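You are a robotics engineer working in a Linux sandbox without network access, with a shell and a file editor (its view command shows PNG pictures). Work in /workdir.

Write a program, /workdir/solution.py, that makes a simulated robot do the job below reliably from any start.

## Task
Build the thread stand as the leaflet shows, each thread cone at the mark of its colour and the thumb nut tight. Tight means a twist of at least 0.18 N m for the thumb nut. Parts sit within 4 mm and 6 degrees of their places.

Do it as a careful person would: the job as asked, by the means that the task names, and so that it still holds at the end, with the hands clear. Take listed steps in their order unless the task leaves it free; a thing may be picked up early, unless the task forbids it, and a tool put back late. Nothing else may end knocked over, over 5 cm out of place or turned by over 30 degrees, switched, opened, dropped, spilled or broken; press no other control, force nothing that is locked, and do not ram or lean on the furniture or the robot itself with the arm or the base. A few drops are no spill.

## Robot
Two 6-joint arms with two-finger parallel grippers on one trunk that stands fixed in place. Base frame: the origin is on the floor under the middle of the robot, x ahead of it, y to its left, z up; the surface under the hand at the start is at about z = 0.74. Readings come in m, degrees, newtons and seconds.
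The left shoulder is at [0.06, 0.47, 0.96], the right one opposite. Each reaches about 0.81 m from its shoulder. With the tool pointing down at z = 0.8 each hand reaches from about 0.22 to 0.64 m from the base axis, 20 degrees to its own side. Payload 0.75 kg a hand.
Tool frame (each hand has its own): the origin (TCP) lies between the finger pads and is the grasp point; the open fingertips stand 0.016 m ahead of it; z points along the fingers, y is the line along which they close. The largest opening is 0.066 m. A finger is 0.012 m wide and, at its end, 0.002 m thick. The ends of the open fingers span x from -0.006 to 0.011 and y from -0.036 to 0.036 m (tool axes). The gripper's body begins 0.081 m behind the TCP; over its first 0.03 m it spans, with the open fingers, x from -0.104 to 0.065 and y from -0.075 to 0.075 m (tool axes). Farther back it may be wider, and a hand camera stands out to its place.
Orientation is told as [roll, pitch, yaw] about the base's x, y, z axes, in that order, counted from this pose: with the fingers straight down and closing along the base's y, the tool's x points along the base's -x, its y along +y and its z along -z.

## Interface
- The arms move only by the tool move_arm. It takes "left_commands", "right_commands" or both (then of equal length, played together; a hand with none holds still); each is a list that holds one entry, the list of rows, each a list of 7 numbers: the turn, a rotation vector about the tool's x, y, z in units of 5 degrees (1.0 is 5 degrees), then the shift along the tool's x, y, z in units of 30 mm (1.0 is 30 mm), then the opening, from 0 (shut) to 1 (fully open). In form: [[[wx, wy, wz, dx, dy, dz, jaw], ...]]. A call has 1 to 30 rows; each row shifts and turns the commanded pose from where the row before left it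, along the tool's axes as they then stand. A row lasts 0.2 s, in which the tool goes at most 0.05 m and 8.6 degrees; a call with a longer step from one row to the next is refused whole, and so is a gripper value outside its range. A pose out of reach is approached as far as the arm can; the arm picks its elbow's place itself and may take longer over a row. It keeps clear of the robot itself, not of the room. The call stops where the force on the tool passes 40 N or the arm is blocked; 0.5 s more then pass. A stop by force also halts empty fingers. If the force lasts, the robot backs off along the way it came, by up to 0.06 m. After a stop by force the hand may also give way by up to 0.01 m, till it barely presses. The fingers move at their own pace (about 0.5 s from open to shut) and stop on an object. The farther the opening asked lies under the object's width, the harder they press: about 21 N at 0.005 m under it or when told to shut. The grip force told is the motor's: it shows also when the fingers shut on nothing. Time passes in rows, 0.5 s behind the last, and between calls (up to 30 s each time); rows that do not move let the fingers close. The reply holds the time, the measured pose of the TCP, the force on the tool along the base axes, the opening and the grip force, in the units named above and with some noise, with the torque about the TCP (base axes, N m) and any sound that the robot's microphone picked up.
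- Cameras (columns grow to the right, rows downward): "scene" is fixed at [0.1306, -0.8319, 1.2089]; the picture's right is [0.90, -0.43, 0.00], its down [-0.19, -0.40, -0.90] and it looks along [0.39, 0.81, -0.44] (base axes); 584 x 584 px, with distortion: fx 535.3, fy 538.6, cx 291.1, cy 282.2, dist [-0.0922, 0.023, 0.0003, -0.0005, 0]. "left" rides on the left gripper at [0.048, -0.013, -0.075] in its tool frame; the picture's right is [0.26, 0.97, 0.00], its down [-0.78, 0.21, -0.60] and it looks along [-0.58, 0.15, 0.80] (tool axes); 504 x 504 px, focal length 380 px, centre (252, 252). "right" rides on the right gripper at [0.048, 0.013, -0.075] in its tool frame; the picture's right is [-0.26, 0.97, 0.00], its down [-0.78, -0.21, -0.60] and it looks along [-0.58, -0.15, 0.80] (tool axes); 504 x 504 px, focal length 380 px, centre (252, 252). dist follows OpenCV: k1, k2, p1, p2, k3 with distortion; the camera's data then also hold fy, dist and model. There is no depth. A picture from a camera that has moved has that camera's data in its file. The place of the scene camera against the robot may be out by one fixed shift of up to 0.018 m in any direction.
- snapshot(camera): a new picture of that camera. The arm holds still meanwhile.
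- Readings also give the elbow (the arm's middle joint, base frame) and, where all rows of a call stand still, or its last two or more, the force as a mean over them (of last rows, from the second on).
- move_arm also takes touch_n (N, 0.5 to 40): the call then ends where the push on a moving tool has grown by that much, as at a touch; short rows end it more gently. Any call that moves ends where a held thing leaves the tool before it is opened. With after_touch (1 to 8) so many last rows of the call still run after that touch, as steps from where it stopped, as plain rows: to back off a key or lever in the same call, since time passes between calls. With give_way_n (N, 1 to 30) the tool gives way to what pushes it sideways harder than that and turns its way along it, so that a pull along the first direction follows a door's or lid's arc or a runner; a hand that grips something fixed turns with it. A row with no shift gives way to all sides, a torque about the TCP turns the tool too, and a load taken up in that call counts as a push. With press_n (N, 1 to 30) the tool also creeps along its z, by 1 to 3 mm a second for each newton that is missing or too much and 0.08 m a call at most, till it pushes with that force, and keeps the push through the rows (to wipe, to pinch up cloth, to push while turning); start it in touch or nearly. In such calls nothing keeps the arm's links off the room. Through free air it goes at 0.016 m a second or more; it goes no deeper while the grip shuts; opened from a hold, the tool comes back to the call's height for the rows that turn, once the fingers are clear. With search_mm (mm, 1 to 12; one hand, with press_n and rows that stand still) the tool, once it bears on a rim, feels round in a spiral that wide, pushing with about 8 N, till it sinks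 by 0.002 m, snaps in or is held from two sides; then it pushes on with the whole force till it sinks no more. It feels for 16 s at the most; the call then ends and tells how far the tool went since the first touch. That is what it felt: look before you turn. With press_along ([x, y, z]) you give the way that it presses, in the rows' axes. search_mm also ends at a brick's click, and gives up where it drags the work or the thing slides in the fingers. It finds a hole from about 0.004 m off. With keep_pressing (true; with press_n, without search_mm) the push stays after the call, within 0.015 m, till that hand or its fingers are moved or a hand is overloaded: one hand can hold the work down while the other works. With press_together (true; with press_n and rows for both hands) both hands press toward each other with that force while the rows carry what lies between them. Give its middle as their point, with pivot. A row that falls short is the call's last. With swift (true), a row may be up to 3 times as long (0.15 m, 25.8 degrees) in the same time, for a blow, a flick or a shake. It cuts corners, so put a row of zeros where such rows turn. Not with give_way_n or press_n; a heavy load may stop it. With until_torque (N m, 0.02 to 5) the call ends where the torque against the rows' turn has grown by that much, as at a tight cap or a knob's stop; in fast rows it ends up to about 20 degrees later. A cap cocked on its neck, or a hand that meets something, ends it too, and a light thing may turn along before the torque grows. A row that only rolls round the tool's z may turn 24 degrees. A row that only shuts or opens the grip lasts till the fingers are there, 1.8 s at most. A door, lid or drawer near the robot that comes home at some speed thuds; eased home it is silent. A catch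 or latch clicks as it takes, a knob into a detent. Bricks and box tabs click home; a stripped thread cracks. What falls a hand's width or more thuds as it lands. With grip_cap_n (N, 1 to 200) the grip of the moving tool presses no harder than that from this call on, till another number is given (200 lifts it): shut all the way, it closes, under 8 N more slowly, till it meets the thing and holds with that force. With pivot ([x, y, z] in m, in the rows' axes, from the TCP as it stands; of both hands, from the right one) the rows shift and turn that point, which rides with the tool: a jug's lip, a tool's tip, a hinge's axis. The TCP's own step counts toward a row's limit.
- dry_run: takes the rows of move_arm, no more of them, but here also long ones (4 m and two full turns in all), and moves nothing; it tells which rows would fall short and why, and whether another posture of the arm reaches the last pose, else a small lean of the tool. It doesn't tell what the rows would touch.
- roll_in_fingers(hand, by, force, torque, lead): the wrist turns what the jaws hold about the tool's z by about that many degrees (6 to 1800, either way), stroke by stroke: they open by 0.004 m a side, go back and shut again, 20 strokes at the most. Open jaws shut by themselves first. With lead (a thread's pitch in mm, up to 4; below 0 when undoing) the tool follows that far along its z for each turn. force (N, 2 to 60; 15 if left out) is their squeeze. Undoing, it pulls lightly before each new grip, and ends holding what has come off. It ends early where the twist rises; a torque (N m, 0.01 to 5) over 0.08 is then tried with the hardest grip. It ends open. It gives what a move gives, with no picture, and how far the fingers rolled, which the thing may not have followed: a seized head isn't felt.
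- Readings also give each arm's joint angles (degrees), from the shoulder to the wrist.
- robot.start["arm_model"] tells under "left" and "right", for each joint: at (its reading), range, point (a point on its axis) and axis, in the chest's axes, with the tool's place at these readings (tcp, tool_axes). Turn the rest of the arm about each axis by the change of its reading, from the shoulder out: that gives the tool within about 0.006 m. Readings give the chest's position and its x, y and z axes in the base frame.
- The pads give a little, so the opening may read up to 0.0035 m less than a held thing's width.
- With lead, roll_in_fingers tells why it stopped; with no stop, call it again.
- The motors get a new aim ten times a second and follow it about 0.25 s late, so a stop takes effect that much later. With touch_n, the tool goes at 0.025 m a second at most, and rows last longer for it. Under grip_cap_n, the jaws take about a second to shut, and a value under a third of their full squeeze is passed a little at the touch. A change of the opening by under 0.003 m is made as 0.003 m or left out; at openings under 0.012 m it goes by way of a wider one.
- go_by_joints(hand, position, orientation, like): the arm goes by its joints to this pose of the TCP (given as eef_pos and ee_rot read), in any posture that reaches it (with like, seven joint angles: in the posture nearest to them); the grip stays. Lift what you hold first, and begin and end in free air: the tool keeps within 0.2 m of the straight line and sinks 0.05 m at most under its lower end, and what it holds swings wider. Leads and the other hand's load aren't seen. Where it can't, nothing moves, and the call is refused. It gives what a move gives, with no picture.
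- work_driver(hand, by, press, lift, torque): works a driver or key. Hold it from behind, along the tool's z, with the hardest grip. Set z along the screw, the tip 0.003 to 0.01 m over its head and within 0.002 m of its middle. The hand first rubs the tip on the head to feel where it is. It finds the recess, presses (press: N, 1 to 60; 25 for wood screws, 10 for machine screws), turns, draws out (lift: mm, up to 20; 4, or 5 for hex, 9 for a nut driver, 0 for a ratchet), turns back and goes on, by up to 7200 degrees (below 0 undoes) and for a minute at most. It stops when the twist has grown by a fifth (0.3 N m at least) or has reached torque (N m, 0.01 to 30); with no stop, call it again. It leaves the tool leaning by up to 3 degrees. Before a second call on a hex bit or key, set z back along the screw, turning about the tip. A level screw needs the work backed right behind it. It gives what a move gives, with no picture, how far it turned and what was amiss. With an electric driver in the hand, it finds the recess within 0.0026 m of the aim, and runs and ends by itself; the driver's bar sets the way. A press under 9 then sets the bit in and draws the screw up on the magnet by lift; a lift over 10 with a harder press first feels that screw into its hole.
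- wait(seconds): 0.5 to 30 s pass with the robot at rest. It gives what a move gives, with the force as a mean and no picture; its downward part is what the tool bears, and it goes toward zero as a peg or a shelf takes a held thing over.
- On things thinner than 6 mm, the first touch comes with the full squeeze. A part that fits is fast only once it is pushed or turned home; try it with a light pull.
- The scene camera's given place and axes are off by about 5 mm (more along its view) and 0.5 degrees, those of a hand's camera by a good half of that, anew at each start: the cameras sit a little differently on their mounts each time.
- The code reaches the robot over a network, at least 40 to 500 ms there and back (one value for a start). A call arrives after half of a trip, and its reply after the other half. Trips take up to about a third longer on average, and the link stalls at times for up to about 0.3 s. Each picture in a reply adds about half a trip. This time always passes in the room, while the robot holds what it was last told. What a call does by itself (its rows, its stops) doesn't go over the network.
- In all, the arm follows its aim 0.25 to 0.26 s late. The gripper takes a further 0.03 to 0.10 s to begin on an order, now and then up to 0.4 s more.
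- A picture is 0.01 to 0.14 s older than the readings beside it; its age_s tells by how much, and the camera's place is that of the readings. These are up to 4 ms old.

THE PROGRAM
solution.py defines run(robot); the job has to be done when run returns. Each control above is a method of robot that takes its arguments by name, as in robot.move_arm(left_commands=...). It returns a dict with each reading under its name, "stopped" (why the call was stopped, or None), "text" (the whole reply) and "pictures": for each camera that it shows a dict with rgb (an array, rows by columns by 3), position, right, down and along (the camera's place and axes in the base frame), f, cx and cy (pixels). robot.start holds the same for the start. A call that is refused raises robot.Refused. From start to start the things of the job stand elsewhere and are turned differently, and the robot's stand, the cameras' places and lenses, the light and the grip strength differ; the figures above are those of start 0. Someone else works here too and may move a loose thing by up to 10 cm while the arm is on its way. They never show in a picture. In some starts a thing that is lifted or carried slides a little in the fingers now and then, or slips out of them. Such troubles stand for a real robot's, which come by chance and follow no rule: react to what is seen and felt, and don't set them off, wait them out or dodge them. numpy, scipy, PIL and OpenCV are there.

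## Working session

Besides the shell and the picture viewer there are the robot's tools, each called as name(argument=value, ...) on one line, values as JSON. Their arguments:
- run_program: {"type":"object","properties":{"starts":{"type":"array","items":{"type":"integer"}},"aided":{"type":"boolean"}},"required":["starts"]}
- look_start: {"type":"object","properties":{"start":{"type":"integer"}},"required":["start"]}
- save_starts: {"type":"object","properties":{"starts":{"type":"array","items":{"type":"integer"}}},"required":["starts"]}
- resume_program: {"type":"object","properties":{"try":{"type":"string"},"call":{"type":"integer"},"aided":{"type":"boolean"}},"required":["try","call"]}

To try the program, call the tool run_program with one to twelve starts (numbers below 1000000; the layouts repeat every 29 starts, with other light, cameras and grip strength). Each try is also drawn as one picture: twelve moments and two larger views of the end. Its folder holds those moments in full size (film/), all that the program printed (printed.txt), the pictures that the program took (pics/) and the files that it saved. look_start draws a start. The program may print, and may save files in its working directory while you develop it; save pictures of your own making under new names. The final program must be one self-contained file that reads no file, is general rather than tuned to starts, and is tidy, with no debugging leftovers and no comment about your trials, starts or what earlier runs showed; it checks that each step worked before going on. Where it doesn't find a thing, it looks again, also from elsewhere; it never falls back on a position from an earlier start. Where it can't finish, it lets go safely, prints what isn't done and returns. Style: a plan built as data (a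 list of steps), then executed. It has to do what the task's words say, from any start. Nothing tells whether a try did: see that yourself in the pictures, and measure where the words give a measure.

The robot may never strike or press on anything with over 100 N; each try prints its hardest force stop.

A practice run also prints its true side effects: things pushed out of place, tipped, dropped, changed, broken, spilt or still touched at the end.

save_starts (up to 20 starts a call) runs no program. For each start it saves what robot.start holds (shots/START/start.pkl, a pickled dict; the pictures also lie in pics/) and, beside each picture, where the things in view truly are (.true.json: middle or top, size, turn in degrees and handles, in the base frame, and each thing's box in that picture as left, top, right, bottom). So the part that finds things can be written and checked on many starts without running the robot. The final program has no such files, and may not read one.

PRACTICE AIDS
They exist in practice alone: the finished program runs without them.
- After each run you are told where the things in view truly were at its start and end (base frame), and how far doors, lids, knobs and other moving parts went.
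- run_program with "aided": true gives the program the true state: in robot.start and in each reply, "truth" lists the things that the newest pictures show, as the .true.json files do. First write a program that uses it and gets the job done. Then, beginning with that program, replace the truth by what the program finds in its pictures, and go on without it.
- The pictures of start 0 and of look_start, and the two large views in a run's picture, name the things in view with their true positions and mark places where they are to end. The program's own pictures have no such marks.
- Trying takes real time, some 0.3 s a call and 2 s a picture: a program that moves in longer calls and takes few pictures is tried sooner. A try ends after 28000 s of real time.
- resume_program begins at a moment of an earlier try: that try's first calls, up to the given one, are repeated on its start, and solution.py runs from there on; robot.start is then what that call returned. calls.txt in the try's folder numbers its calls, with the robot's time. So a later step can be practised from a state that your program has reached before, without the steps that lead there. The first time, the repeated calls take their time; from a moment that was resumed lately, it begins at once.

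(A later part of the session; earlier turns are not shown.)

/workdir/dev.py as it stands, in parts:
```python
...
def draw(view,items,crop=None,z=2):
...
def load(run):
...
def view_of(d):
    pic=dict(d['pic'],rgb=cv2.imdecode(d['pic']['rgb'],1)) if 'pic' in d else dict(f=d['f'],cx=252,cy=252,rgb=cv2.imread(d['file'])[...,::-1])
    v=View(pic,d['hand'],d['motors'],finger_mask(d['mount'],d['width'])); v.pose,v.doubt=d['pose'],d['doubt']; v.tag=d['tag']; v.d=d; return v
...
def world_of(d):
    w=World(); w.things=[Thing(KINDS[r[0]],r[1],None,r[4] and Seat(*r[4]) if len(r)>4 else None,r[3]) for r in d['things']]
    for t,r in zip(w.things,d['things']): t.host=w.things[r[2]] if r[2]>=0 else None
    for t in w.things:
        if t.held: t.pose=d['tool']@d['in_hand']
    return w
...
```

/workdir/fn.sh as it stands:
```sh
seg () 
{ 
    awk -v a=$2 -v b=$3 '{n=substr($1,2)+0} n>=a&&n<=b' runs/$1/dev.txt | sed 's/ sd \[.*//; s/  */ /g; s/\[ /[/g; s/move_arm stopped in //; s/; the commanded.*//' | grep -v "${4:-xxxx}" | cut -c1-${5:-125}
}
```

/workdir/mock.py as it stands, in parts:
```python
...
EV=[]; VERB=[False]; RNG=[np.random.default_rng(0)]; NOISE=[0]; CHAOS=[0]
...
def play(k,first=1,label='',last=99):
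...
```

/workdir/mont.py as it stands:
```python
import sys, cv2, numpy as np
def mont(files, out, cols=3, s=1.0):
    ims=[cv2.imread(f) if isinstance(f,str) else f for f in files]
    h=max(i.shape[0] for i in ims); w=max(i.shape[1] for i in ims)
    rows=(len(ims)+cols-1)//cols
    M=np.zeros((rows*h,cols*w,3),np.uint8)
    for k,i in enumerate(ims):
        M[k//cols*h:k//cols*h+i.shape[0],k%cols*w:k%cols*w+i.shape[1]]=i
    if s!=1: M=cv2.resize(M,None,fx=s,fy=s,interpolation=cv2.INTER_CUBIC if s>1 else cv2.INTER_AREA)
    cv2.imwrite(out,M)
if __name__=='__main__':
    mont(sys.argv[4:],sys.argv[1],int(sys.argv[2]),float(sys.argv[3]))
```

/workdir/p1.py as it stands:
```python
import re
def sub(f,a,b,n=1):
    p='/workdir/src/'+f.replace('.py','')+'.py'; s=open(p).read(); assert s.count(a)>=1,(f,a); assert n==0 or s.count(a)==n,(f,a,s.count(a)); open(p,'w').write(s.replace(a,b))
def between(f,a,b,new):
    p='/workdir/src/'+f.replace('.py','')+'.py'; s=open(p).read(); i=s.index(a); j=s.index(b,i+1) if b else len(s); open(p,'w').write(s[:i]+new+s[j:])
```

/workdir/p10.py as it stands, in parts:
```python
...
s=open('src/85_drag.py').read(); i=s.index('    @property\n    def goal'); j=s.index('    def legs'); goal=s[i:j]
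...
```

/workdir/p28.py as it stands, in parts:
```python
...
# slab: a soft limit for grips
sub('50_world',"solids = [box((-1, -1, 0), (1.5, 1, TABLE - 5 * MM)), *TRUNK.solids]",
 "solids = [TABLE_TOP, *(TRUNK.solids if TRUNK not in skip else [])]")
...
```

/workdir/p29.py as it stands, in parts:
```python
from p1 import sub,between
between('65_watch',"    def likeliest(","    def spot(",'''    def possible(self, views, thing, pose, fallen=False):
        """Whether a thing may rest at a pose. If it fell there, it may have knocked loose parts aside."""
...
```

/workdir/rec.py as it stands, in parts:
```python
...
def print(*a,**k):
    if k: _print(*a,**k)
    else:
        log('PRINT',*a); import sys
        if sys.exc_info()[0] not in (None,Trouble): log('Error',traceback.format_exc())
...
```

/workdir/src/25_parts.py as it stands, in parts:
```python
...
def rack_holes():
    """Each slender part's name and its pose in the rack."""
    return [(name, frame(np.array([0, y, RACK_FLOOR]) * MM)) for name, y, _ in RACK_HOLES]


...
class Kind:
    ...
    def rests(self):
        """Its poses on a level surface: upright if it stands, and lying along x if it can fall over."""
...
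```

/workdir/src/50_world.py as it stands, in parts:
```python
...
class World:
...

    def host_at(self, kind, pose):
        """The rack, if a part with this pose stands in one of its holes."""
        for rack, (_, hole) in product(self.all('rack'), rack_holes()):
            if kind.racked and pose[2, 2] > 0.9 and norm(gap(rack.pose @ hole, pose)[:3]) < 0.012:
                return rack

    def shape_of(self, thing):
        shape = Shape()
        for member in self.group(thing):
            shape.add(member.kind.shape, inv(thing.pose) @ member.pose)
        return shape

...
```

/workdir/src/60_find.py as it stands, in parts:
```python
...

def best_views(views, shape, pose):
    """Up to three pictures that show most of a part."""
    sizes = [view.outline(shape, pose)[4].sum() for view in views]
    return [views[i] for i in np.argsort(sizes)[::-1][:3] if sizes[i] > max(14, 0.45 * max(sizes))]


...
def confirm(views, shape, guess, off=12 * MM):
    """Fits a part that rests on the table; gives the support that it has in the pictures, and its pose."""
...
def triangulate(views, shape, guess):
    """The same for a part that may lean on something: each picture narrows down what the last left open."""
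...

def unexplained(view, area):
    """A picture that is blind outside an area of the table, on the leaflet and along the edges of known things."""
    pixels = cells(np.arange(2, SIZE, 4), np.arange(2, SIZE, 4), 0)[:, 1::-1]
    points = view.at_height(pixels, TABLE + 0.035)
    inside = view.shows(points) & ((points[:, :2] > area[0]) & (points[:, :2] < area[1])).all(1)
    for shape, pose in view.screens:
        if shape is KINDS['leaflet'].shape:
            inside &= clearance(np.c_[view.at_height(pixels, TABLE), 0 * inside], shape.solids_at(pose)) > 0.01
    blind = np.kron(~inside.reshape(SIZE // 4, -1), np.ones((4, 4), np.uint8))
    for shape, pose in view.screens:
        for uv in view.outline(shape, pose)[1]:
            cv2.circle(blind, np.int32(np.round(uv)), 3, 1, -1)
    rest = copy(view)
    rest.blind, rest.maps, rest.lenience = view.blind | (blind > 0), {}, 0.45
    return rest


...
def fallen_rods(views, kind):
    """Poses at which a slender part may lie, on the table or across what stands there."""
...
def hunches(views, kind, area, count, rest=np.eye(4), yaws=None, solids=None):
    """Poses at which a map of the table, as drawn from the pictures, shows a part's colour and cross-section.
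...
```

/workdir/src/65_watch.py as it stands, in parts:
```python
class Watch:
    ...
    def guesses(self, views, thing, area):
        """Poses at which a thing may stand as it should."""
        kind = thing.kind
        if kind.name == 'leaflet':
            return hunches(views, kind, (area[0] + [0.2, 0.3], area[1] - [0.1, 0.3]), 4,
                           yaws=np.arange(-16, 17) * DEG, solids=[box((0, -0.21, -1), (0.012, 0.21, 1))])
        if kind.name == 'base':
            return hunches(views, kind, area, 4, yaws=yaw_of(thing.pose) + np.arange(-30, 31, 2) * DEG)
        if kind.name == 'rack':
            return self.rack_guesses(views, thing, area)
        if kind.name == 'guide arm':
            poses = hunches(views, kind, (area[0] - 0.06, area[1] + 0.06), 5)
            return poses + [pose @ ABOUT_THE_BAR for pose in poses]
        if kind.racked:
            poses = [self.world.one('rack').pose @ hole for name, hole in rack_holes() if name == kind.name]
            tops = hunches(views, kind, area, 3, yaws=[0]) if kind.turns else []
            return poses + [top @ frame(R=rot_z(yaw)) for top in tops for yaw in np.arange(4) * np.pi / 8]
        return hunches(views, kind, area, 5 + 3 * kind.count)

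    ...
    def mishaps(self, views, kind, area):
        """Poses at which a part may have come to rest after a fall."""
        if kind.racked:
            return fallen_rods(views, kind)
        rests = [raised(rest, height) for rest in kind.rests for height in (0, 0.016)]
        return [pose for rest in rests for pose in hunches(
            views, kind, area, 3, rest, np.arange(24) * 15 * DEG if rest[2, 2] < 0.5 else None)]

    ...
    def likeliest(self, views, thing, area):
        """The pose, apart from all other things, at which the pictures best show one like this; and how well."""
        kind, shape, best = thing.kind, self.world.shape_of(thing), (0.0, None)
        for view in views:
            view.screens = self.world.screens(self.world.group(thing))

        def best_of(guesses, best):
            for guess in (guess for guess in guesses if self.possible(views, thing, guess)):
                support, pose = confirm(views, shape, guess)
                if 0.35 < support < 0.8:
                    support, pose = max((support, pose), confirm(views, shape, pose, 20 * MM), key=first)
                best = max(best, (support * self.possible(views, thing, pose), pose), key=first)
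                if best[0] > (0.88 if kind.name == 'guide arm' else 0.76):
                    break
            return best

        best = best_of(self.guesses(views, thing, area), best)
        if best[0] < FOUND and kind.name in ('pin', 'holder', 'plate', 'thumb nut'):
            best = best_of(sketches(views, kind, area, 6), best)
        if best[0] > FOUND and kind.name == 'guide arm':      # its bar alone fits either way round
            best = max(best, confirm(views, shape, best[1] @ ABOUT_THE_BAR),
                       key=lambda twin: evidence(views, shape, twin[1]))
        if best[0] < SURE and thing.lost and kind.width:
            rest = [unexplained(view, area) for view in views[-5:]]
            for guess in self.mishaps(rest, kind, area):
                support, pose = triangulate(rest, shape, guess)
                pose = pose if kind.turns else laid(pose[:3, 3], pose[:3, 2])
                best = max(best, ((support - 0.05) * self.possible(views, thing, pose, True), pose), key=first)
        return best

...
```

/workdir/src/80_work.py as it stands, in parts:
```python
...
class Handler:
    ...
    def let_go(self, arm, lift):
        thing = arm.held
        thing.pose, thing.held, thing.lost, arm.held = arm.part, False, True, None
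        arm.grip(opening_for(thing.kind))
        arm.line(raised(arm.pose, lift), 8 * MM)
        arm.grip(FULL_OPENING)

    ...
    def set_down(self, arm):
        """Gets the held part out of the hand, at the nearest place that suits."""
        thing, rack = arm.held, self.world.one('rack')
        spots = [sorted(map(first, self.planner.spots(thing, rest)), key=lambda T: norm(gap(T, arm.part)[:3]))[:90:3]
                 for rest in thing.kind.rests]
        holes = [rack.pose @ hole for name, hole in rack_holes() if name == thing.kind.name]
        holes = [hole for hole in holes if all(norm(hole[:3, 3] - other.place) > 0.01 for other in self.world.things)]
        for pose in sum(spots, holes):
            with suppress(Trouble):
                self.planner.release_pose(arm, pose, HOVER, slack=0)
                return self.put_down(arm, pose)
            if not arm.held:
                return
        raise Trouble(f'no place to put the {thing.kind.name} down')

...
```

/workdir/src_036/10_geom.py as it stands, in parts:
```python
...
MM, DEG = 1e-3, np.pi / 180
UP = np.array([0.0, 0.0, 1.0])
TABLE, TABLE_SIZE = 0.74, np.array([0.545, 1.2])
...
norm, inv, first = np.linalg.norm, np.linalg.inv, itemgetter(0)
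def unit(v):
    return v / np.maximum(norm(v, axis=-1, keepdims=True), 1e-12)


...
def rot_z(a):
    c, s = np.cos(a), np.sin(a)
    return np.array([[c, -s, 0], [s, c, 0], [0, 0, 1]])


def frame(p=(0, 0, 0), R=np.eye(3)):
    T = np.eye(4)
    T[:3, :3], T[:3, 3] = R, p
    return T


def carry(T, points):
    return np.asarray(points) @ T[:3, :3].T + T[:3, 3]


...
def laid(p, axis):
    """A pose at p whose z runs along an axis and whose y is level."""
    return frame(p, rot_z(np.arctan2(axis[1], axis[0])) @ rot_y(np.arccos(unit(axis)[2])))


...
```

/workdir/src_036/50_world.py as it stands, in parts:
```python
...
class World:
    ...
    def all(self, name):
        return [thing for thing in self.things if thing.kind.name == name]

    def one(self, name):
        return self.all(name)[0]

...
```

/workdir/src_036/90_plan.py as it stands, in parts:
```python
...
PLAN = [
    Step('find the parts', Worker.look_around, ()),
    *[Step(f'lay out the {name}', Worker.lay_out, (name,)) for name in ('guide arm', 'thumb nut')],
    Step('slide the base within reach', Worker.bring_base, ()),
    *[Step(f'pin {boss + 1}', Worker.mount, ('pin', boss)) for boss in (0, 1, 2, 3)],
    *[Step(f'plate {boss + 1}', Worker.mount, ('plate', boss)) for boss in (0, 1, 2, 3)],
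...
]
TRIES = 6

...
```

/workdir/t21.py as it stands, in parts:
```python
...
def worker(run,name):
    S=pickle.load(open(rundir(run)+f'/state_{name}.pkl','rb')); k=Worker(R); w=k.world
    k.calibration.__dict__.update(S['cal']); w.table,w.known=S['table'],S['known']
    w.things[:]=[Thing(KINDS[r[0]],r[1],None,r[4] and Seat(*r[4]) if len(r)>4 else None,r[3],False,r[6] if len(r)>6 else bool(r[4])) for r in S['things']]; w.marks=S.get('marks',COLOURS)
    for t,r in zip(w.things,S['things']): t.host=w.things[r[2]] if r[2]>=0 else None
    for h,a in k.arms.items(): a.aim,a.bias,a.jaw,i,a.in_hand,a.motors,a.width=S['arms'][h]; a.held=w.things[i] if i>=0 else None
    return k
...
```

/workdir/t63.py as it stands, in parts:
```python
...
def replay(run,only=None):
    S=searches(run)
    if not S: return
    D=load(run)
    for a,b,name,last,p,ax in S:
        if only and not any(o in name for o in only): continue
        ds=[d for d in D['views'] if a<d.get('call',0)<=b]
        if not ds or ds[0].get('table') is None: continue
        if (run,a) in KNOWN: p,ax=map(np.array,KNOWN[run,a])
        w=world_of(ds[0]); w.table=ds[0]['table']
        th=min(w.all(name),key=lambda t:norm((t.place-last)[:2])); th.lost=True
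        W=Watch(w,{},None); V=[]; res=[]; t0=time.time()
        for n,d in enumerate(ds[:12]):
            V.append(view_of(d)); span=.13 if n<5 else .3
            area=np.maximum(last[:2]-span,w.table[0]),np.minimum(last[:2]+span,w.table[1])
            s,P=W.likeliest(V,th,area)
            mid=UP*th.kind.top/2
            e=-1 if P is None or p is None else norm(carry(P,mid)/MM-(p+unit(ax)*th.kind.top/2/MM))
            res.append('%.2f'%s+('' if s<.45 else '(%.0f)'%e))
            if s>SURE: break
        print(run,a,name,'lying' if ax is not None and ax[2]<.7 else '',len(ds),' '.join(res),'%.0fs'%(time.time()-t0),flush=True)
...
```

```bash
cd /workdir && . ./fn.sh; seg 036_start53 217 345 "line short\|settle" 150; echo; seg 036_start62 660 740 "line short\|settle" 150; echo; seg 036_start61 578 660 "line short\|settle" 150
```

```text
[217] width 6.5 in hand [11.5 -0.1 62. ]
[218] PRINT INJECTED drop of pin [400.8 -14.1 876.6]
[219] TRUTH pin held [411. 44. 744.] off [8. 54.2 -182.6] tilt 90 yaw 169.0
[219] SOUND heard: thud
[220] trouble in insert : dropped
[220] PRINT pin 1: dropped
[224] search pin [401.2 -13.9 876.7]
[229] found at [395.6 -9.3 745.9] [0.2 1. -0. ]
[229] pick pin right tilt 10 side 0 [513.3 -242.9 745.7] q [23.2 38.6 82. 10.8 55.6 -69.9]
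[230] TRUTH pin [411. 44. 744.] off [5.2 4.4 -0.2] tilt 90 yaw 169.0
[233] fit rack v50 True sup 0.92 n 144 [-1.6 -1.5 -0.5 -0.2 0.1 0.6]
[238] width 6.5 in hand [12.5 0.1 61.4]
[241] held v51 True sup 0.83 n 61 [-0.8 0. -1.4] [0.1 -0.2 -0.1] 
[241] fit base v51 True sup 0.95 n 181 [-0. 0. 0. -0. -0.1 -0. ]
[248] held v52 True sup 0.78 n 59 [0.5 0.1 -0.1] [-0.2 0.9 0.1] 
[248] inserted at 2.2
[253] fit base v53 True sup 0.92 n 178 [-0.1 0.1 -0.1 0.1 0. 0. ]
[253] alone pin v53 True sup 0.91 n 67 [0.1 -0. -0. -0.1 -0. -0. ]
[253] state s5 t=604 real=613 cpu=94 mb=466
[253] STEP 5 pin 2
[253] pick pin right tilt 0 side 0 [509.8 -279.4 745.2] q [23.3 38.1 82.4 -0.3 59.8 -64.5]
[256] fit rack v54 True sup 0.89 n 193 [-1.7 -0.9 -0.2 0.1 0. 0.7]
[263] width 6.5 in hand [0.9 0.1 61.7]
[266] held v55 True sup 0.87 n 45 [-0.5 -0. -0.6] [0.3 0.2 0. ] 
[266] fit base v55 True sup 0.93 n 414 [0.2 -0.1 -0. -0.1 -0. 0. ]
[271] held v56 True sup 0.74 n 40 [0.1 0.1 0.1] [-0.1 0.4 -0. ] 
[271] inserted at 0.9
[276] fit base v57 True sup 0.94 n 553 [-0.2 0. 0.1 0. 0.1 0. ]
[276] alone pin v57 True sup 0.91 n 55 [-0. 0.1 -0. -0.1 -0. 0. ]
[276] state s6 t=644 real=640 cpu=97 mb=466
[276] STEP 6 pin 3
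[276] pick pin right tilt 10 side 0 [506.9 -315.3 745.2] q [22.9 37.8 83.6 -10.3 63.3 119.4]
[280] fit rack v58 True sup 0.79 n 352 [-0.6 -0.2 0.6 0.2 -0.2 0.5]
[286] width 6.5 in hand [11.3 -0. 61.6]
[289] held v59 True sup 0.81 n 61 [-0.4 -0. -0. ] [-0.3 0.7 0.1] 
[289] fit base v59 True sup 0.95 n 412 [0.2 0.1 0. 0. -0.2 -0.1]
[297] held v60 True sup 0.72 n 54 [0. 0. -0.] [0.1 0.7 -0.1] 
[297] inserted at -0.8
[302] fit base v61 True sup 0.92 n 628 [-0.3 0.2 0.2 -0. 0.1 0. ]
[302] alone pin v61 True sup 0.94 n 69 [-0. -0.1 0.3 -0.1 0.1 -0.1]
[302] state s7 t=689 real=668 cpu=99 mb=466
[302] STEP 7 pin 4
[302] pick pin left tilt 50 side 0 [395.6 -9.3 745.9] q [-34.7 46.7 90.5 -63. 43.7 -64.9]
[306] fit pin v62 False sup 0.55 n 61 [0.5 1.5 0. 0. 0. 0.5]
[306] trouble in pick : the pin is not at its place
[306] PRINT pin 4: the pin is not at its place
[306] search pin [395.6 -9.3 745.9]
[313] found at [393.4 -8.7 752. ] [0.2 1. -0.1]
[313] pick pin left tilt 50 side 0 [393.4 -8.7 752. ] q [-34.2 46.8 91. -65.4 44.8 -62. ]
[316] fit pin v65 False sup 0.54 n 61 [2.8 1.1 -0. 0. -0. 1.1]
[316] trouble in pick : the pin is not at its place
[316] PRINT pin 4: the pin is not at its place
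[316] search pin [393.4 -8.7 752. ]
[323] likeliest pin 0.64 [404.8 -10. 744.2]
[325] likeliest pin 0.66 [404.3 -9.9 745.4]
[325] found at [404.3 -9.9 745.4] [0.2 1. 0. ]
[325] pick pin left tilt 42 side 0 [404.3 -9.9 745.4] q [-32.6 48.7 89.9 -70.6 47. -57.4]
[326] TRUTH pin [411. 44. 744.] off [-3.1 4.9 -1.6] tilt 90 yaw 169.0
[329] fit pin v69 True sup 0.64 n 74 [-1.1 -0.9 0. -0. 0. 0. ]
[339] width 6.5 in hand [53. -0.1 69.9]
[342] held v70 True sup 0.87 n 73 [-0.9 -0.1 0.4] [-0.2 -1.7 0.4] 
[342] fit base v70 None sup 1.00 n 14 [0.1 -0.2 -0.2 0. 0.1 0.2]

[661] fit rack v117 True sup 0.81 n 251 [-0.1 0. -0.6 0.2 0.1 -0.3]
[666] width 10.9 in hand [1.9 -0.1 117.4]
[667] PRINT INJECTED drop of upper mast [490.9 -317.6 905.4]
[668] SOUND heard: thud
[669] trouble in insert : dropped
[669] PRINT upper mast: dropped
[673] search upper mast [490.9 -316.9 908.6]
[675] likeliest upper mast 0.58 [499.6 -325.2 745.5]
[677] likeliest upper mast 0.58 [499.7 -325.3 745.4]
[677] found at [499.7 -325.3 745.4] [0. -0. 1.]
[677] pick upper mast right tilt 0 side 0 [499.7 -325.3 745.4] q [18. 28.8 87.3 0.3 64.1 16.2]
[680] fit rack v120 True sup 0.69 n 209 [0. 0. -0.1 0. -0.2 -0.2]
[685] STOPPED row 9 (right hand): the held thing left the tool
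[685] trouble in follow : the right arm was stopped: stopped in row 9 (right hand): the held thing left the tool
[685] trouble in line : the right arm was stopped: stopped in row 9 (right hand): the held thing left the tool
[685] trouble in pick : the right arm was stopped: stopped in row 9 (right hand): the held thing left the tool
[685] PRINT upper mast: the right arm was stopped: stopped in row 9 (right hand): the held thing left the tool
[689] search upper mast [497. -323.4 791.1]
[691] found at [494. -317.4 745.2] [-0. -0. 1.]
[691] pick upper mast right tilt 0 side 0 [494. -317.4 745.2] q [19.1 28. 88.8 0.2 63.2 37.7]
[694] fit rack v122 True sup 0.73 n 203 [-0.8 -1.4 0.1 -0.1 0.3 -0.2]
[700] trouble in pick : the fingers missed the upper mast
[700] PRINT upper mast: the fingers missed the upper mast
[700] search rack [494. -271.2 739.5]
[702] found at [493.5 -270.9 739.8] [0. 0. 1.]
[702] pick upper mast right tilt 0 side 0 [492.6 -318.4 745.7] q [19.4 28. 88.7 0.1 63.6 -51.6]
[705] fit rack v124 True sup 0.83 n 259 [-0.1 -0.8 0.1 -0.3 0.3 -0. ]
[710] width 10.9 in hand [2.2 0.2 116.7]
[712] held v125 True sup 0.94 n 103 [-0.2 0. 0.9] [0.8 -0.1 -0.4] 
[712] fit base v125 True sup 0.84 n 455 [-0.2 -0. 0.1 -0. 0. -0.1]
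[721] held v126 True sup 0.79 n 86 [0.3 0. -0.5] [-0.1 -0.5 -0.1] 
[721] inserted at -0.3
[726] fit base v127 True sup 0.88 n 505 [-0. 0.2 0.3 -0.1 -0. 0.1]
[726] alone upper mast v127 True sup 0.90 n 103 [-0.7 0.2 -0. -0.2 -0. -0.1]
[726] state s22 t=1602 real=1395 cpu=156 mb=461
[726] STEP 22 guide arm
[726] pick guide arm right tilt 0 side 0 [420.1 -460. 740.8] q [1.9 26. 118.3 0. 35.7 -88.2]
[730] fit guide arm v128 True sup 0.88 n 99 [-0. 0.1 -0.4 -0. 0.1 0.1]
[735] width 22.7 in hand [2.6 0. 20.2]
[739] held v129 True sup 0.71 n 56 [0.2 0.1 -0.9] [-0.1 0.5 0.3] 
[739] fit base v129 True sup 0.85 n 238 [0.4 0. 0.3 -0. -0.1 -0.1]

[578] PRINT INJECTED drop of cone [378. 8.2 873.6]
[579] SOUND heard: thud
[580] trouble in insert : dropped
[580] PRINT cone 4: dropped
[584] search green cone [376.9 6.2 875.4]
[591] likeliest green cone 0.71 [393.4 6.5 770. ]
[591] found at [393.4 6.5 770. ] [1. -0. 0.1]
[591] pick green cone left tilt 115 side 0 [393.4 6.5 770. ] q [-57. 54.7 60.5 32.1 50.6 -72. ]
[596] fit green cone v103 False sup 0.54 n 37 [6.1 -4.2 -0.1 0. 0. 2.7]
[596] trouble in pick : the green cone is not at its place
[596] PRINT cone 4: the green cone is not at its place
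[596] search green cone [393.4 6.5 770. ]
[603] found at [401.6 5.3 768.7] [1. -0. 0.1]
[603] pick green cone left tilt 115 side 0 [401.6 5.3 768.7] q [-56.4 56.2 57.7 31.4 51.7 -70.9]
[608] fit green cone v107 True sup 0.66 n 42 [-0. -0.3 -0.3 0. 0.1 0.1]
[619] width 42.9 in hand [63.1 0.1 -23.6]
[619] put down at [404. 466. 766.5]
[621] STOPPED row 20 (left hand): the held thing left the tool
[621] SOUND heard: thud
[621] trouble in follow : the left arm was stopped: stopped in row 20 (left hand): the held thing left the tool
[621] trouble in put_down : the left arm was stopped: stopped in row 20 (left hand): the held thing left the tool
[621] PRINT cone 4: the left arm was stopped: stopped in row 20 (left hand): the held thing left the tool
[625] search green cone [408.1 466.3 849.6]
[629] found at [407.8 460.4 770.7] [0.7 0.7 -0.1]
[629] pick green cone left tilt 42 side 0 [407.8 460.4 770.7] q [17.5 58.9 66. -23. 102.2 -24. ]
[632] fit green cone v110 True sup 0.67 n 108 [3.8 2.7 -2.6 -0.2 0.2 -0. ]
[637] width 42.6 in hand [49. 0.1 60.5]
[637] put down at [404. -44. 740.]
[641] held v111 True sup 0.68 n 79 [-2. -0. 4.2] [-0.2 -3.9 0.2] SLID green cone
[648] fit green cone v112 True sup 0.83 n 113 [0.4 -0.1 -0.4 0.2 -0.1 -0.9]
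[648] pick green cone right tilt 0 side 0 [404.4 -44.5 740.3] q [51. 48.7 59.9 -0. 71.4 6.8]
[653] fit green cone v113 True sup 0.97 n 164 [0.2 -0.7 0.4 -0. 0. -2. ]
[658] width 41.6 in hand [2.6 -0.1 78.4]
[660] held v114 True sup 0.78 n 119 [0.7 0.1 -0.6] [-0.1 0.1 0. ] 
[660] fit base v114 True sup 0.95 n 340 [-0.3 0.6 -0.5 -0.2 0.1 0.1]
```

```bash
cd /workdir && cat > p30.py <<'E'
from p1 import sub,between
sub('65_watch',"""                support, pose = triangulate(rest, shape, guess)
                pose = pose if kind.turns else laid(pose[:3, 3], pose[:3, 2])
""","""                support, pose = fit_fallen(rest, kind, guess)
""")
sub('60_find',"def unexplained(",'''def fit_fallen(views, kind, guess):
    """Fits a part that fell. One that lies is taken to lie flat on the table if the pictures allow that."""
    support, pose = triangulate(views, kind.shape, guess)
    pose, middle, rest = pose if kind.turns else laid(pose[:3, 3], pose[:3, 2]), UP * kind.top / 2, kind.rests[-1]
    if support > 0.4 and max(pose[2, 2], rest[2, 2]) < 0.5 and len(best_views(views, kind.shape, pose)) > 1:
        flat = frame(R=rot_z(np.arctan2(pose[1, 2], pose[0, 2]))) @ rest
        flat = confirm(views, kind.shape, frame([*(carry(pose, middle) - carry(flat, middle))[:2], TABLE]) @ flat)
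        if flat[0] > support - 0.08:
            return max(flat[0], support), flat[1]
    return support, pose


def unexplained(''')
sub('65_watch',"""            tops = hunches(views, kind, area, 3, yaws=[0]) if kind.turns else []
            return poses + [top @ frame(R=rot_z(yaw)) for top in tops for yaw in np.arange(4) * np.pi / 8]
""","""            if kind.turns:
                poses += hunches(views, kind, area, 3, yaws=[0])
            return [pose @ frame(R=rot_z(yaw)) for pose in poses for yaw in np.arange(kind.turns or 1) * np.pi / 8]
""")
sub('90_plan',"TRIES = 6","TRIES = 9")
E
python p30.py; sed -i "s/res.append('%.2f'%s+('' if s<.45 else '(%.0f)'%e))/res.append('%.2f'%s+('' if s<.45 else '(%.0f)'%e)+(str((carry(P,mid)\/MM).round())+'%.0f'%(yaw_of(P)\/DEG) if s>FOUND else ''))/" t63.py;  export OMP_NUM_THREADS=1; (python t63.py 036_start52 036_start53 036_start54 036_start58  036_start62 033_start25  > a.txt 2>&1 &) ; python t63.py 036_start59 036_start60 036_start61 033_start13 > b.txt 2>&1; sleep 15; cat a.txt b.txt
```

```text
036_start52 292 pin  3 0.82(10)[ 537. -126.  790.]1 1s
036_start53 224 pin lying 2 0.50(3) 0.80(2)[407.  40. 744.]79 12s
036_start53 306 pin lying 2 0.48(9) 0.76(5)[407.  41. 744.]79 11s
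036_start53 316 pin lying 3 0.44 0.68(6)[408.  40. 744.]81 0.83(6)[408.  40. 744.]77 21s
036_start53 742 guide arm  1 0.95(0)[ 352. -443.  751.]3 1s
036_start53 784 thumb nut  1 0.98(0)[ 361. -284.  747.]0 0s
036_start54 462 holder  1 0.96(0)[359. 529. 759.]0 0s
036_start54 467 holder  1 0.91(0)[284. 543. 759.]0 0s
036_start54 692 upper mast lying 2 0.50(3) 0.86(3)[ 496. -305.  777.]-71 12s
036_start58 100 plate  1 0.77(0)[ 358. -186.  744.]0 0s
036_start58 662 lower mast  2 0.68(4)[ 436. -154.  807.]55 0.71(4)[ 435. -154.  807.]55 5s
036_start62 99 plate  1 0.81(0)[ 316. -168.  745.]0 0s
036_start62 673 upper mast  2 0.58(0)[ 500. -325.  812.]0 0.58(0)[ 500. -325.  812.]2 15s
036_start62 689 upper mast  1 0.82(0)[ 494. -318.  812.]-19 0s
036_start62 700 rack  1 0.74(0)[ 494. -271.  755.]-1 4s
033_start25 671 upper mast  1 0.89(0)[ 494. -313.  811.]7 0s
036_start59 451 holder  1 0.93(0)[428. 166. 759.]-0 0s
036_start59 682 lower mast lying 22 0.50(8) 0.50(6) 0.19 0.78(5)[ 440. -201.  750.]112 39s
036_start59 735 lower mast lying 8 0.50(8) 0.75(8)[ 440. -201.  742.]112 14s
036_start60 462 holder lying 7 0.33 0.33 0.38 0.38 0.38 0.88(2)[366. 302. 753.]-114 32s
036_start61 342 plate  1 0.99(0)[ 404. -270.  744.]0 0s
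036_start61 584 green cone lying 2 0.50(4) 0.68(3)[449.   4. 775.]-3 6s
036_start61 596 green cone lying 3 0.50(7) 0.50(7) 0.89(4)[456.   3. 771.]-3 9s
036_start61 625 green cone lying 2 0.50(3) 0.74(3)[448. 501. 763.]46 6s
033_start13 67 guide arm  1 0.95(0)[387. -28. 751.]175 1s
033_start13 596 green cone lying 2 0.50(4) 0.76(4)[484. 326. 762.]-137 7s
```

```bash
cd /workdir && python - <<'E'
from dev import *
ims=[]
for run,idx,c in (('036_start62',(118,119,120,121),[.497,-.32,.8]),('036_start61',(100,101,103,107),[.45,.004,.77])):
    D=load(run)
    for i in idx:
        d=D['views'][i]; v=view_of(d); w=world_of(d); t=[t for t in w.things if t.kind.name==('upper mast' if run[-1]=='2' else 'green cone')][0]
        ims.append(draw(v,[(t.kind.shape,t.pose)] if d['tag'][:4]=='pick' else [],(c,120),2))
mont(ims,'v/a.png',4,1)
E
```

```text
(no output)
```

View /workdir/v/a.png

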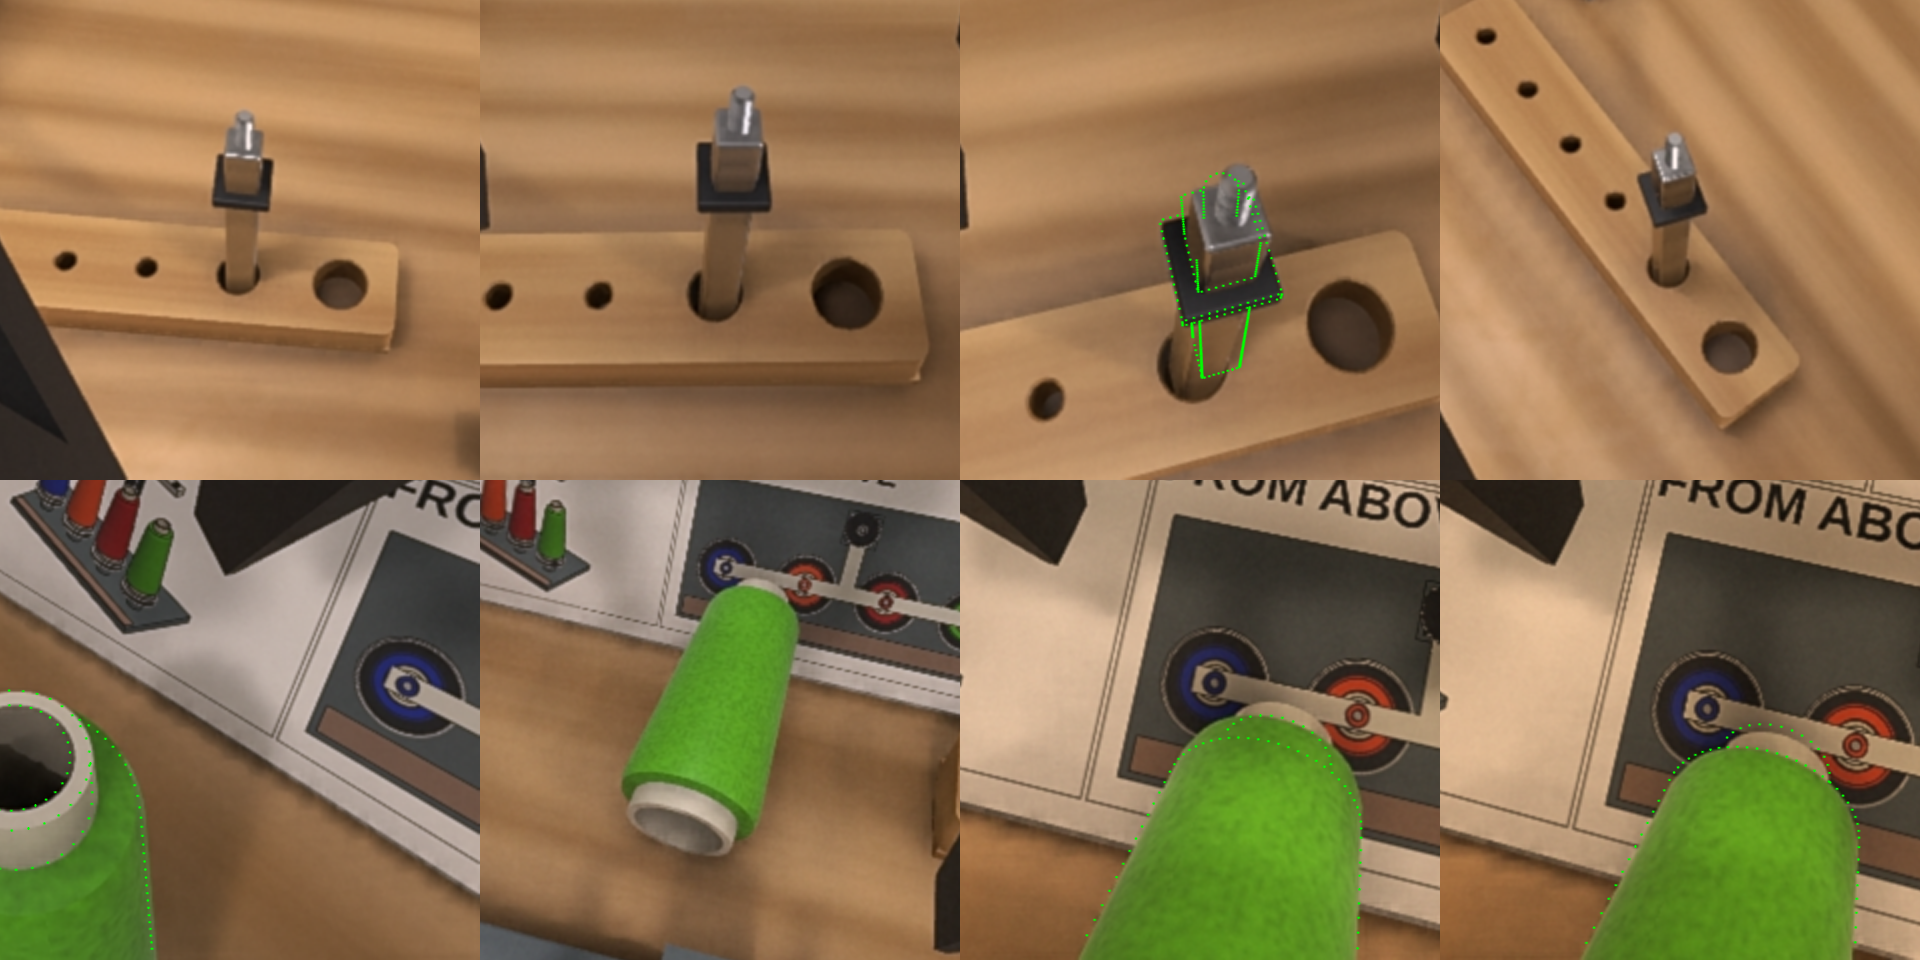

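```bash
cd /workdir && cat > p31.py <<'E'
from p1 import sub,between
between('65_watch',"""        if kind.racked:
            poses = [""","        return hunches(views, kind, area, 5 + 3","""        if kind.racked:
            tops = hunches(views, kind, area, 3, yaws=[0]) if kind.turns else []
            return in_steps(kind, self.world.holes_for(kind) + tops)
""")
sub('65_watch',"            return fallen_rods(views, kind)","            return [*in_steps(kind, self.world.holes_for(kind)), *fallen_rods(views, kind)]")
sub('60_find',"def best_views(",'''def in_steps(kind, poses):
    """Poses of a slender part, turned on by small steps if it is square."""
    return [pose @ frame(R=rot_z(yaw)) for pose in poses for yaw in np.arange(kind.turns or 1) * np.pi / 8]


def best_views(''')
between('50_world',"    def host_at(","    def shape_of(",'''    def holes_for(self, kind):
        """The poses of a slender part in the rack."""
        return [rack.pose @ hole for rack in self.all('rack') for name, hole in rack_holes() if name == kind.name]

    def host_at(self, kind, pose):
        """The rack, if a part with this pose stands in it."""
        if kind.racked and pose[2, 2] > 0.9 and pose[2, 3] < TABLE + 0.02:
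            rack = self.one('rack')
            return rack if (abs(carry(inv(rack.pose), pose[:3, 3])[:2]) < [0.015, 0.11]).all() else None

''')
sub('80_work',"""        thing, rack = arm.held, self.world.one('rack')
""","""        thing = arm.held
""")
sub('80_work',"""        holes = [rack.pose @ hole for name, hole in rack_holes() if name == thing.kind.name]
        holes = [hole for hole in holes if all(norm(hole[:3, 3] - other.place) > 0.01 for other in self.world.things)]
""","""        holes = [hole for hole in self.world.holes_for(thing.kind)
                 if all(norm(hole[:3, 3] - other.place) > 0.01 for other in self.world.things)]
""")
sub('60_find',"""        if flat[0] > support - 0.08:""","""        if flat[0] > support - 0.08 or carry(pose, kind.shape.data[:, :3])[:, 2].min() < TABLE - 3 * MM:""")
E
python p31.py; export OMP_NUM_THREADS=1; (python t63.py 036_start52 036_start53 036_start54 036_start58 +pin +mast > a.txt 2>&1 &) ; python t63.py 036_start62 036_start59 033_start25 +mast > b.txt 2>&1; sleep 5; cat a.txt b.txt
```

```text
036_start52 292 pin  3 0.82(10)[ 537. -126.  790.]1 1s
036_start53 224 pin lying 2 0.50(3) 0.80(2)[407.  40. 744.]79 10s
036_start53 306 pin lying 2 0.48(9) 0.76(5)[407.  41. 744.]79 10s
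036_start53 316 pin lying 3 0.44 0.68(6)[408.  40. 744.]81 0.83(6)[408.  40. 744.]77 21s
036_start54 692 upper mast lying 2 0.50(3) 0.86(3)[ 496. -305.  777.]-71 15s
036_start58 662 lower mast  2 0.68(4)[ 436. -154.  807.]55 0.71(4)[ 435. -154.  807.]55 4s
036_start62 673 upper mast  2 0.58(0)[ 500. -325.  812.]0 0.87(3)[ 499. -323.  811.]2 16s
036_start62 689 upper mast  1 0.82(0)[ 494. -318.  812.]-19 0s
036_start59 682 lower mast lying 22 0.50(8) 0.50(6) 0.19 0.78(5)[ 440. -201.  750.]112 45s
036_start59 735 lower mast lying 8 0.50(8) 0.75(5)[ 440. -202.  750.]112 16s
033_start25 671 upper mast  1 0.89(0)[ 494. -313.  811.]7 0s
```

```bash
cd /workdir && cat > t64.py <<'E'
from mock import *
np.set_printoptions(precision=1); W=[s.words for s in PLAN]
def case(run,step,name=None,pose=None,move=None):
    k=worker(run,'failed'); w=k.world
    if pose is not None:
        t=[t for t in w.all(name) if not t.seat][0]; t.pose=pose; t.host=None
    if move: move(w)
    i=W.index(step); play(k,i,run,i+1); print('    ',EV)
case('036_start60','holder 1')
for dx in (-4,-8,-12):
    def mv(w):
        t=[t for t in w.all('holder') if not t.seat][0]; t.pose[0,3]+=dx*MM
    case('036_start60','holder 1',move=mv)
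case('036_start54','upper mast')
case('036_start52','pin 4','pin',frame([.537,-.126,.74]))
case('036_start58','lower mast','lower mast',frame([.435,-.154,.74],rot_z(55*DEG)))
ax=unit(np.array([-.375,.927,.025])); case('036_start59','lower mast','lower mast',laid(np.array([.4404,-.2017,.7495])-.067*ax,ax))
E
OMP_NUM_THREADS=1 python t64.py
```

```text
036_start60 OK 2s picks 1 steep [] []
     ['pick holder l 28 [206. 261.]']
036_start60 OK 2s picks 1 steep [] []
     ['pick holder l 28 [202. 261.]']
036_start60 OK 2s picks 1 steep [] []
     ['pick holder l 28 [198. 261.]']
036_start60 FAILED holder 1 3s picks 0 steep [] ['PRINT holder 1: the holder cannot be reached']
     ['PRINT holder 1: the holder cannot be reached', 'PRINT holder 1: the holder cannot be reached', 'PRINT holder 1: the holder cannot be reached']
036_start54 OK 1s picks 1 steep ['upper mast r 42 [ 474. -243.]'] []
     ['pick upper mast r 42 [ 474. -243.]']
036_start52 OK 0s picks 1 steep [] []
     ['pick pin r 10 [ 537. -126.]']
036_start58 OK 1s picks 1 steep [] []
     ['pick lower mast r 0 [ 435. -154.]']
036_start59 OK 13s picks 3 steep ['lower mast r 90 [ 466. -264.]', 'lower mast r 42 [ 316. -254.]'] []
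     ['pick lower mast r 90 [ 466. -264.]', 'put [ 316. -254.]', 'pick lower mast r 42 [ 316. -254.]', 'put [ 346. -344.]', 'pick lower mast r 0 [ 346. -344.]']
```

```bash
cd /workdir && export OMP_NUM_THREADS=1; (timeout 560 python t41.py 035_start41 10 pin "lower mast" "upper mast" > a.txt 2>&1 &) ; timeout 560 python t41.py 035_start48 10 holder "red cone" "upper mast" > b.txt 2>&1; sleep 20; cut -c1-220 a.txt b.txt
```

```text
prefix OK 19s picks 5 steep [] []
pin 0 at [186.  -9.   4.] yaw 15 OK 22s r 60,
pin 1 at [190. -17.   4.] yaw 152 OK 17s l 60, put, PRINT pin 4: the pin cannot be brought to its place as it is held,
pin 2 at [ 41. -80.  16.] yaw -67 OK 0s r 42,
pin 3 at [ 84. -22.   4.] yaw -96 FAILED pin 4 1s PRINT pin 4: the pin cannot be reached, PRINT pin 4: the pin cannot be reached, PRINT pin 4: the pin cannot be reached,
pin 4 at [ 282. -138.    4.] yaw -9 FAILED pin 4 0s PRINT pin 4: the pin cannot be reached, PRINT pin 4: the pin cannot be reached, PRINT pin 4: the pin cannot be reached,
pin 5 at [ 255. -144.    4.] yaw 84 OK 16s r 70,
pin 6 at [ -34. -385.    4.] yaw -62 OK 1s r 42,
pin 7 at [ 142. -353.    4.] yaw -81 OK 1s r 42,
pin 8 at [115. -37.   4.] yaw 38 OK 15s r 70,
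pin 9 at [170. -59.   4.] yaw -143 OK 16s r 90, put, r 42,
prefix OK 13s picks 14 steep [] []
lower mast 0 at [ 297. -266.   10.] yaw 1 OK 12s r 115, put, l 42, put, r 10,
lower mast 1 at [174.  -9.  10.] yaw 152 FAILED lower mast 0s PRINT lower mast: the lower mast cannot be reached, PRINT lower mast: the lower mast cannot be reached, PRINT lower mast: the lower mast cannot be reached,
lower mast 2 at [ 47. -96.  22.] yaw -67 OK 6s r 42, put, r 0,
lower mast 3 at [  68. -231.   10.] yaw -95 OK 4s r 50, put, r 0,
lower mast 4 at [ 299. -140.   10.] yaw -9 FAILED lower mast 0s PRINT lower mast: the lower mast cannot be reached, PRINT lower mast: the lower mast cannot be reached, PRINT lower mast: the lower mast cannot be reached,
lower mast 5 at [  34. -108.   22.] yaw -72 OK 2s r 35,
lower mast 6 at [ 120. -109.   10.] yaw -115 OK 4s r 60, put, r 0,
lower mast 7 at [ 57. -83.  22.] yaw -46 OK 6s r 50, put, r 0,
lower mast 8 at [129. -26.  10.] yaw 38 OK 12s r 115, put, l 42, put, r 10,
lower mast 9 at [156. -70.  10.] yaw -143 FAILED lower mast 0s PRINT lower mast: the lower mast cannot be reached, PRINT lower mast: the lower mast cannot be reached, PRINT lower mast: the lower mast cannot be reached,
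prefix OK 1s picks 1 steep [] []
upper mast 0 at [  64. -246.    9.] yaw -164 OK 6s r 90, put, r 42,
upper mast 1 at [175. -10.   9.] yaw 152 FAILED upper mast 0s PRINT upper mast: the upper mast cannot be reached, PRINT upper mast: the upper mast cannot be reached, PRINT upper mast: the upper mast cannot be reached,
upper mast 2 at [ 47. -95.  21.] yaw -67 OK 2s r 42,
upper mast 3 at [  68. -230.    9.] yaw -95 OK 1s r 50,
upper mast 4 at [ 298. -140.    9.] yaw -9 FAILED upper mast 0s PRINT upper mast: the upper mast cannot be reached, PRINT upper mast: the upper mast cannot be reached, PRINT upper mast: the upper mast cannot be reached,
upper mast 5 at [136. -74.   9.] yaw 177 OK 8s r 115, put, l 42,
upper mast 6 at [ 121. -108.    9.] yaw -115 OK 5s r 60,
upper mast 7 at [ 56. -82.  21.] yaw -46 OK 2s r 50,
upper mast 8 at [128. -27.   9.] yaw 38 FAILED upper mast 0s PRINT upper mast: the upper mast cannot be reached, PRINT upper mast: the upper mast cannot be reached, PRINT upper mast: the upper mast cannot be reached,
upper mast 9 at [157. -69.   9.] yaw -143 FAILED upper mast 0s PRINT upper mast: the upper mast cannot be reached, PRINT upper mast: the upper mast cannot be reached, PRINT upper mast: the upper mast cannot be reached,
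prefix OK 45s picks 16 steep [] []
holder 0 at [156.  26.  13.] yaw 15 OK 19s r 115, put, r 50, put, l 0,
holder 1 at [110. 343.  13.] yaw 52 OK 10s pick blue cone l 0, put, l 50, put, l 0,
holder 2 at [155. 168.  13.] yaw 54 OK 8s l 50, put, l 0,
holder 3 at [103. -50.  13.] yaw 156 OK 21s r 90, put, r 50, put, l 0,
holder 4 at [251. 127.  13.] yaw -9 FAILED holder 1 1s PRINT holder 1: the holder cannot be reached, PRINT holder 1: the holder cannot be reached, PRINT holder 1: the holder cannot be reached,
holder 5 at [171. 262.  13.] yaw -175 OK 8s l 60, put, l 0,
holder 6 at [94. 68. 13.] yaw 133 FAILED holder 1 1s PRINT holder 1: the holder cannot be reached, PRINT holder 1: the holder cannot be reached, PRINT holder 1: the holder cannot be reached,
holder 7 at [137. 285.  13.] yaw -81 OK 8s l 60, put, l 0,
holder 8 at [ 33. 362.  13.] yaw 115 OK 16s l 70,
holder 9 at [195.  18.  13.] yaw -143 OK 9s r 60, put, r 10,
prefix OK 5s picks 3 steep [] []
red cone 0 at [190.  35.  22.] yaw 15 FAILED cone 3 1s PRINT cone 3: the red cone cannot be reached, PRINT cone 3: the red cone cannot be reached, PRINT cone 3: the red cone cannot be reached,
red cone 1 at [186.  66.  22.] yaw 152 OK 6s l 60, put, l 20,
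red cone 2 at [176. 197.  22.] yaw 54 OK 7s l 60, put, l 20,
red cone 3 at [211.  32.  22.] yaw 1 FAILED cone 3 1s PRINT cone 3: the red cone cannot be reached, PRINT cone 3: the red cone cannot be reached, PRINT cone 3: the red cone cannot be reached,
red cone 4 at [ 54. 314.  22.] yaw 172 OK 19s l 90, put, l 42, put, r 0,
red cone 5 at [135. 258.  22.] yaw -175 OK 6s l 60, put, l 20,
red cone 6 at [ 19. 304.  22.] yaw -132 OK 10s l 42, put, r 10,
red cone 7 at [142. 250.  22.] yaw -81 OK 7s l 70, put, l 20,
red cone 8 at [ 18. 394.  22.] yaw 115 OK 6s l 70, put, l 20,
red cone 9 at [166.  -4.  22.] yaw -143 OK 8s r 70, put, r 0,
prefix OK 3s picks 4 steep [] []
upper mast 0 at [202.  -5.   9.] yaw 15 FAILED upper mast 0s PRINT upper mast: the upper mast cannot be reached, PRINT upper mast: the upper mast cannot be reached, PRINT upper mast: the upper mast cannot be reached,
upper mast 1 at [ 140. -276.    9.] yaw 52 OK 11s pick thumb nut r 0, put, r 70, put, r 42,
upper mast 2 at [ 47. -95.  21.] yaw -67 OK 2s r 35,
upper mast 3 at [  68. -230.    9.] yaw -95 OK 1s r 50,
upper mast 4 at [  43. -296.    9.] yaw 172 OK 5s r 90, put, r 42,
upper mast 5 at [ 124. -270.    9.] yaw -175 OK 5s r 70, put, r 42,
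upper mast 6 at [  11. -393.    9.] yaw -132 OK 5s r 70, put, r 42,
upper mast 7 at [ 56. -82.  21.] yaw -46 OK 2s r 50,
upper mast 8 at [  14. -284.    9.] yaw 115 OK 6s r 90, put, r 42,
upper mast 9 at [157. -69.   9.] yaw -143 FAILED upper mast 0s PRINT upper mast: the upper mast cannot be reached, PRINT upper mast: the upper mast cannot be reached, PRINT upper mast: the upper mast cannot be reached,
```

```bash
cd /workdir && export OMP_NUM_THREADS=1; python - <<'E' > lay.txt
import glob,os
L={}
for d in sorted(glob.glob('runs/0*_start*')):
    if os.path.exists(d+'/state_s1.pkl') and d[5:8]>='027': L[int(d.split('start')[1])%29]=d[5:]
print(' '.join(L[k] for k in sorted(L))); import sys; print([k for k in range(29) if k not in L],file=sys.stderr)
E
cat lay.txt; A=($(cat lay.txt)); (python mock.py -n1 ${A[@]:0:15} > m1.txt 2>&1 &); python mock.py -n1 ${A[@]:15} > m2.txt 2>&1
```

```text
036_start58 036_start59 036_start60 036_start61 036_start62 036_start63 035_start35 034_start36 034_start37 033_start9 035_start39 034_start40 035_start41 033_start13 035_start43 035_start44 035_start45 033_start17 035_start47 035_start48 033_start20 033_start21 035_start51 036_start52 036_start53 036_start54 036_start55 034_start56 034_start57
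Still running in the background as job /tmp/bash_jobs.1000/4a0741ef0834 (pid 20556).[]
```

```bash
cd /workdir && sleep 45; cut -c1-260 m1.txt m2.txt; pgrep -f mock.py; cat full.py
```

```text
036_start58 OK 43s picks 23 steep [] []
036_start59 OK 42s picks 25 steep [] []
036_start60 OK 41s picks 22 steep [] []
036_start61 OK 66s picks 24 steep [] []
036_start62 OK 43s picks 22 steep [] []
036_start63 OK 39s picks 23 steep [] []
035_start35 OK 51s picks 22 steep [] []
034_start36 OK 50s picks 24 steep [] []
034_start37 OK 62s picks 26 steep [] []
033_start9 OK 38s picks 24 steep [] []
035_start39 OK 49s picks 24 steep [] []
034_start40 OK 45s picks 26 steep [] ['PRINT holder 4: the holder cannot be brought to its place as it is held']
035_start41 OK 34s picks 23 steep [] []
033_start13 OK 58s picks 31 steep [] []
035_start43 OK 42s picks 23 steep ['holder l 42 [746. 366.]'] ['PRINT holder 1: no free way for the left arm']
035_start44 OK 46s picks 26 steep [] []
035_start45 OK 36s picks 23 steep [] []
033_start17 OK 36s picks 22 steep [] []
035_start47 OK 45s picks 24 steep [] []
035_start48 OK 55s picks 26 steep [] []
033_start20 OK 77s picks 33 steep ['pin r 42 [ 683. -227.]'] ['PRINT cone 2: the orange cone cannot be brought to its place as it is held']
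033_start21 OK 70s picks 27 steep [] ['PRINT holder 4: the holder cannot be brought to its place as it is held']
035_start51 OK 41s picks 24 steep [] []
036_start52 OK 59s picks 31 steep [] []
036_start53 OK 50s picks 24 steep [] []
036_start54 OK 48s picks 26 steep [] []
036_start55 OK 45s picks 24 steep [] []
034_start56 OK 60s picks 26 steep [] ['PRINT holder 4: the holder cannot be brought to its place as it is held']
034_start57 OK 50s picks 26 steep [] []
def run(robot):
    k,done=begin(robot)
    try:
        for i,step in list(enumerate(PLAN))[done or 0:STOP]:
            log('STEP',i,step.words); TAG[0]=STEP[0]=step.words
            if not carry_out(k,step): log('FAILED',step.words); save_state('failed',i); break
            save_state('s%d'%(i+1),i+1)
        else: log('ALL DONE', 'grip %.1f'%GRIP[0])
    except Exception: log(traceback.format_exc()); save_state('failed',i)
    dump()
GRIP=[0]
def t_grip(s,r,p,w):
    if p is not True and w==0: GRIP[0]=s.reply[s.hand+'_grasp_force']
trace(Arm,'grip',t_grip)
def t_cap(s,r,p):
    if p is True and time.time()-T0>CAP: raise RuntimeError('dev time cap')
trace(Arm,'look',t_cap)
STOP=99; CAP=3200
TRIES=5
```

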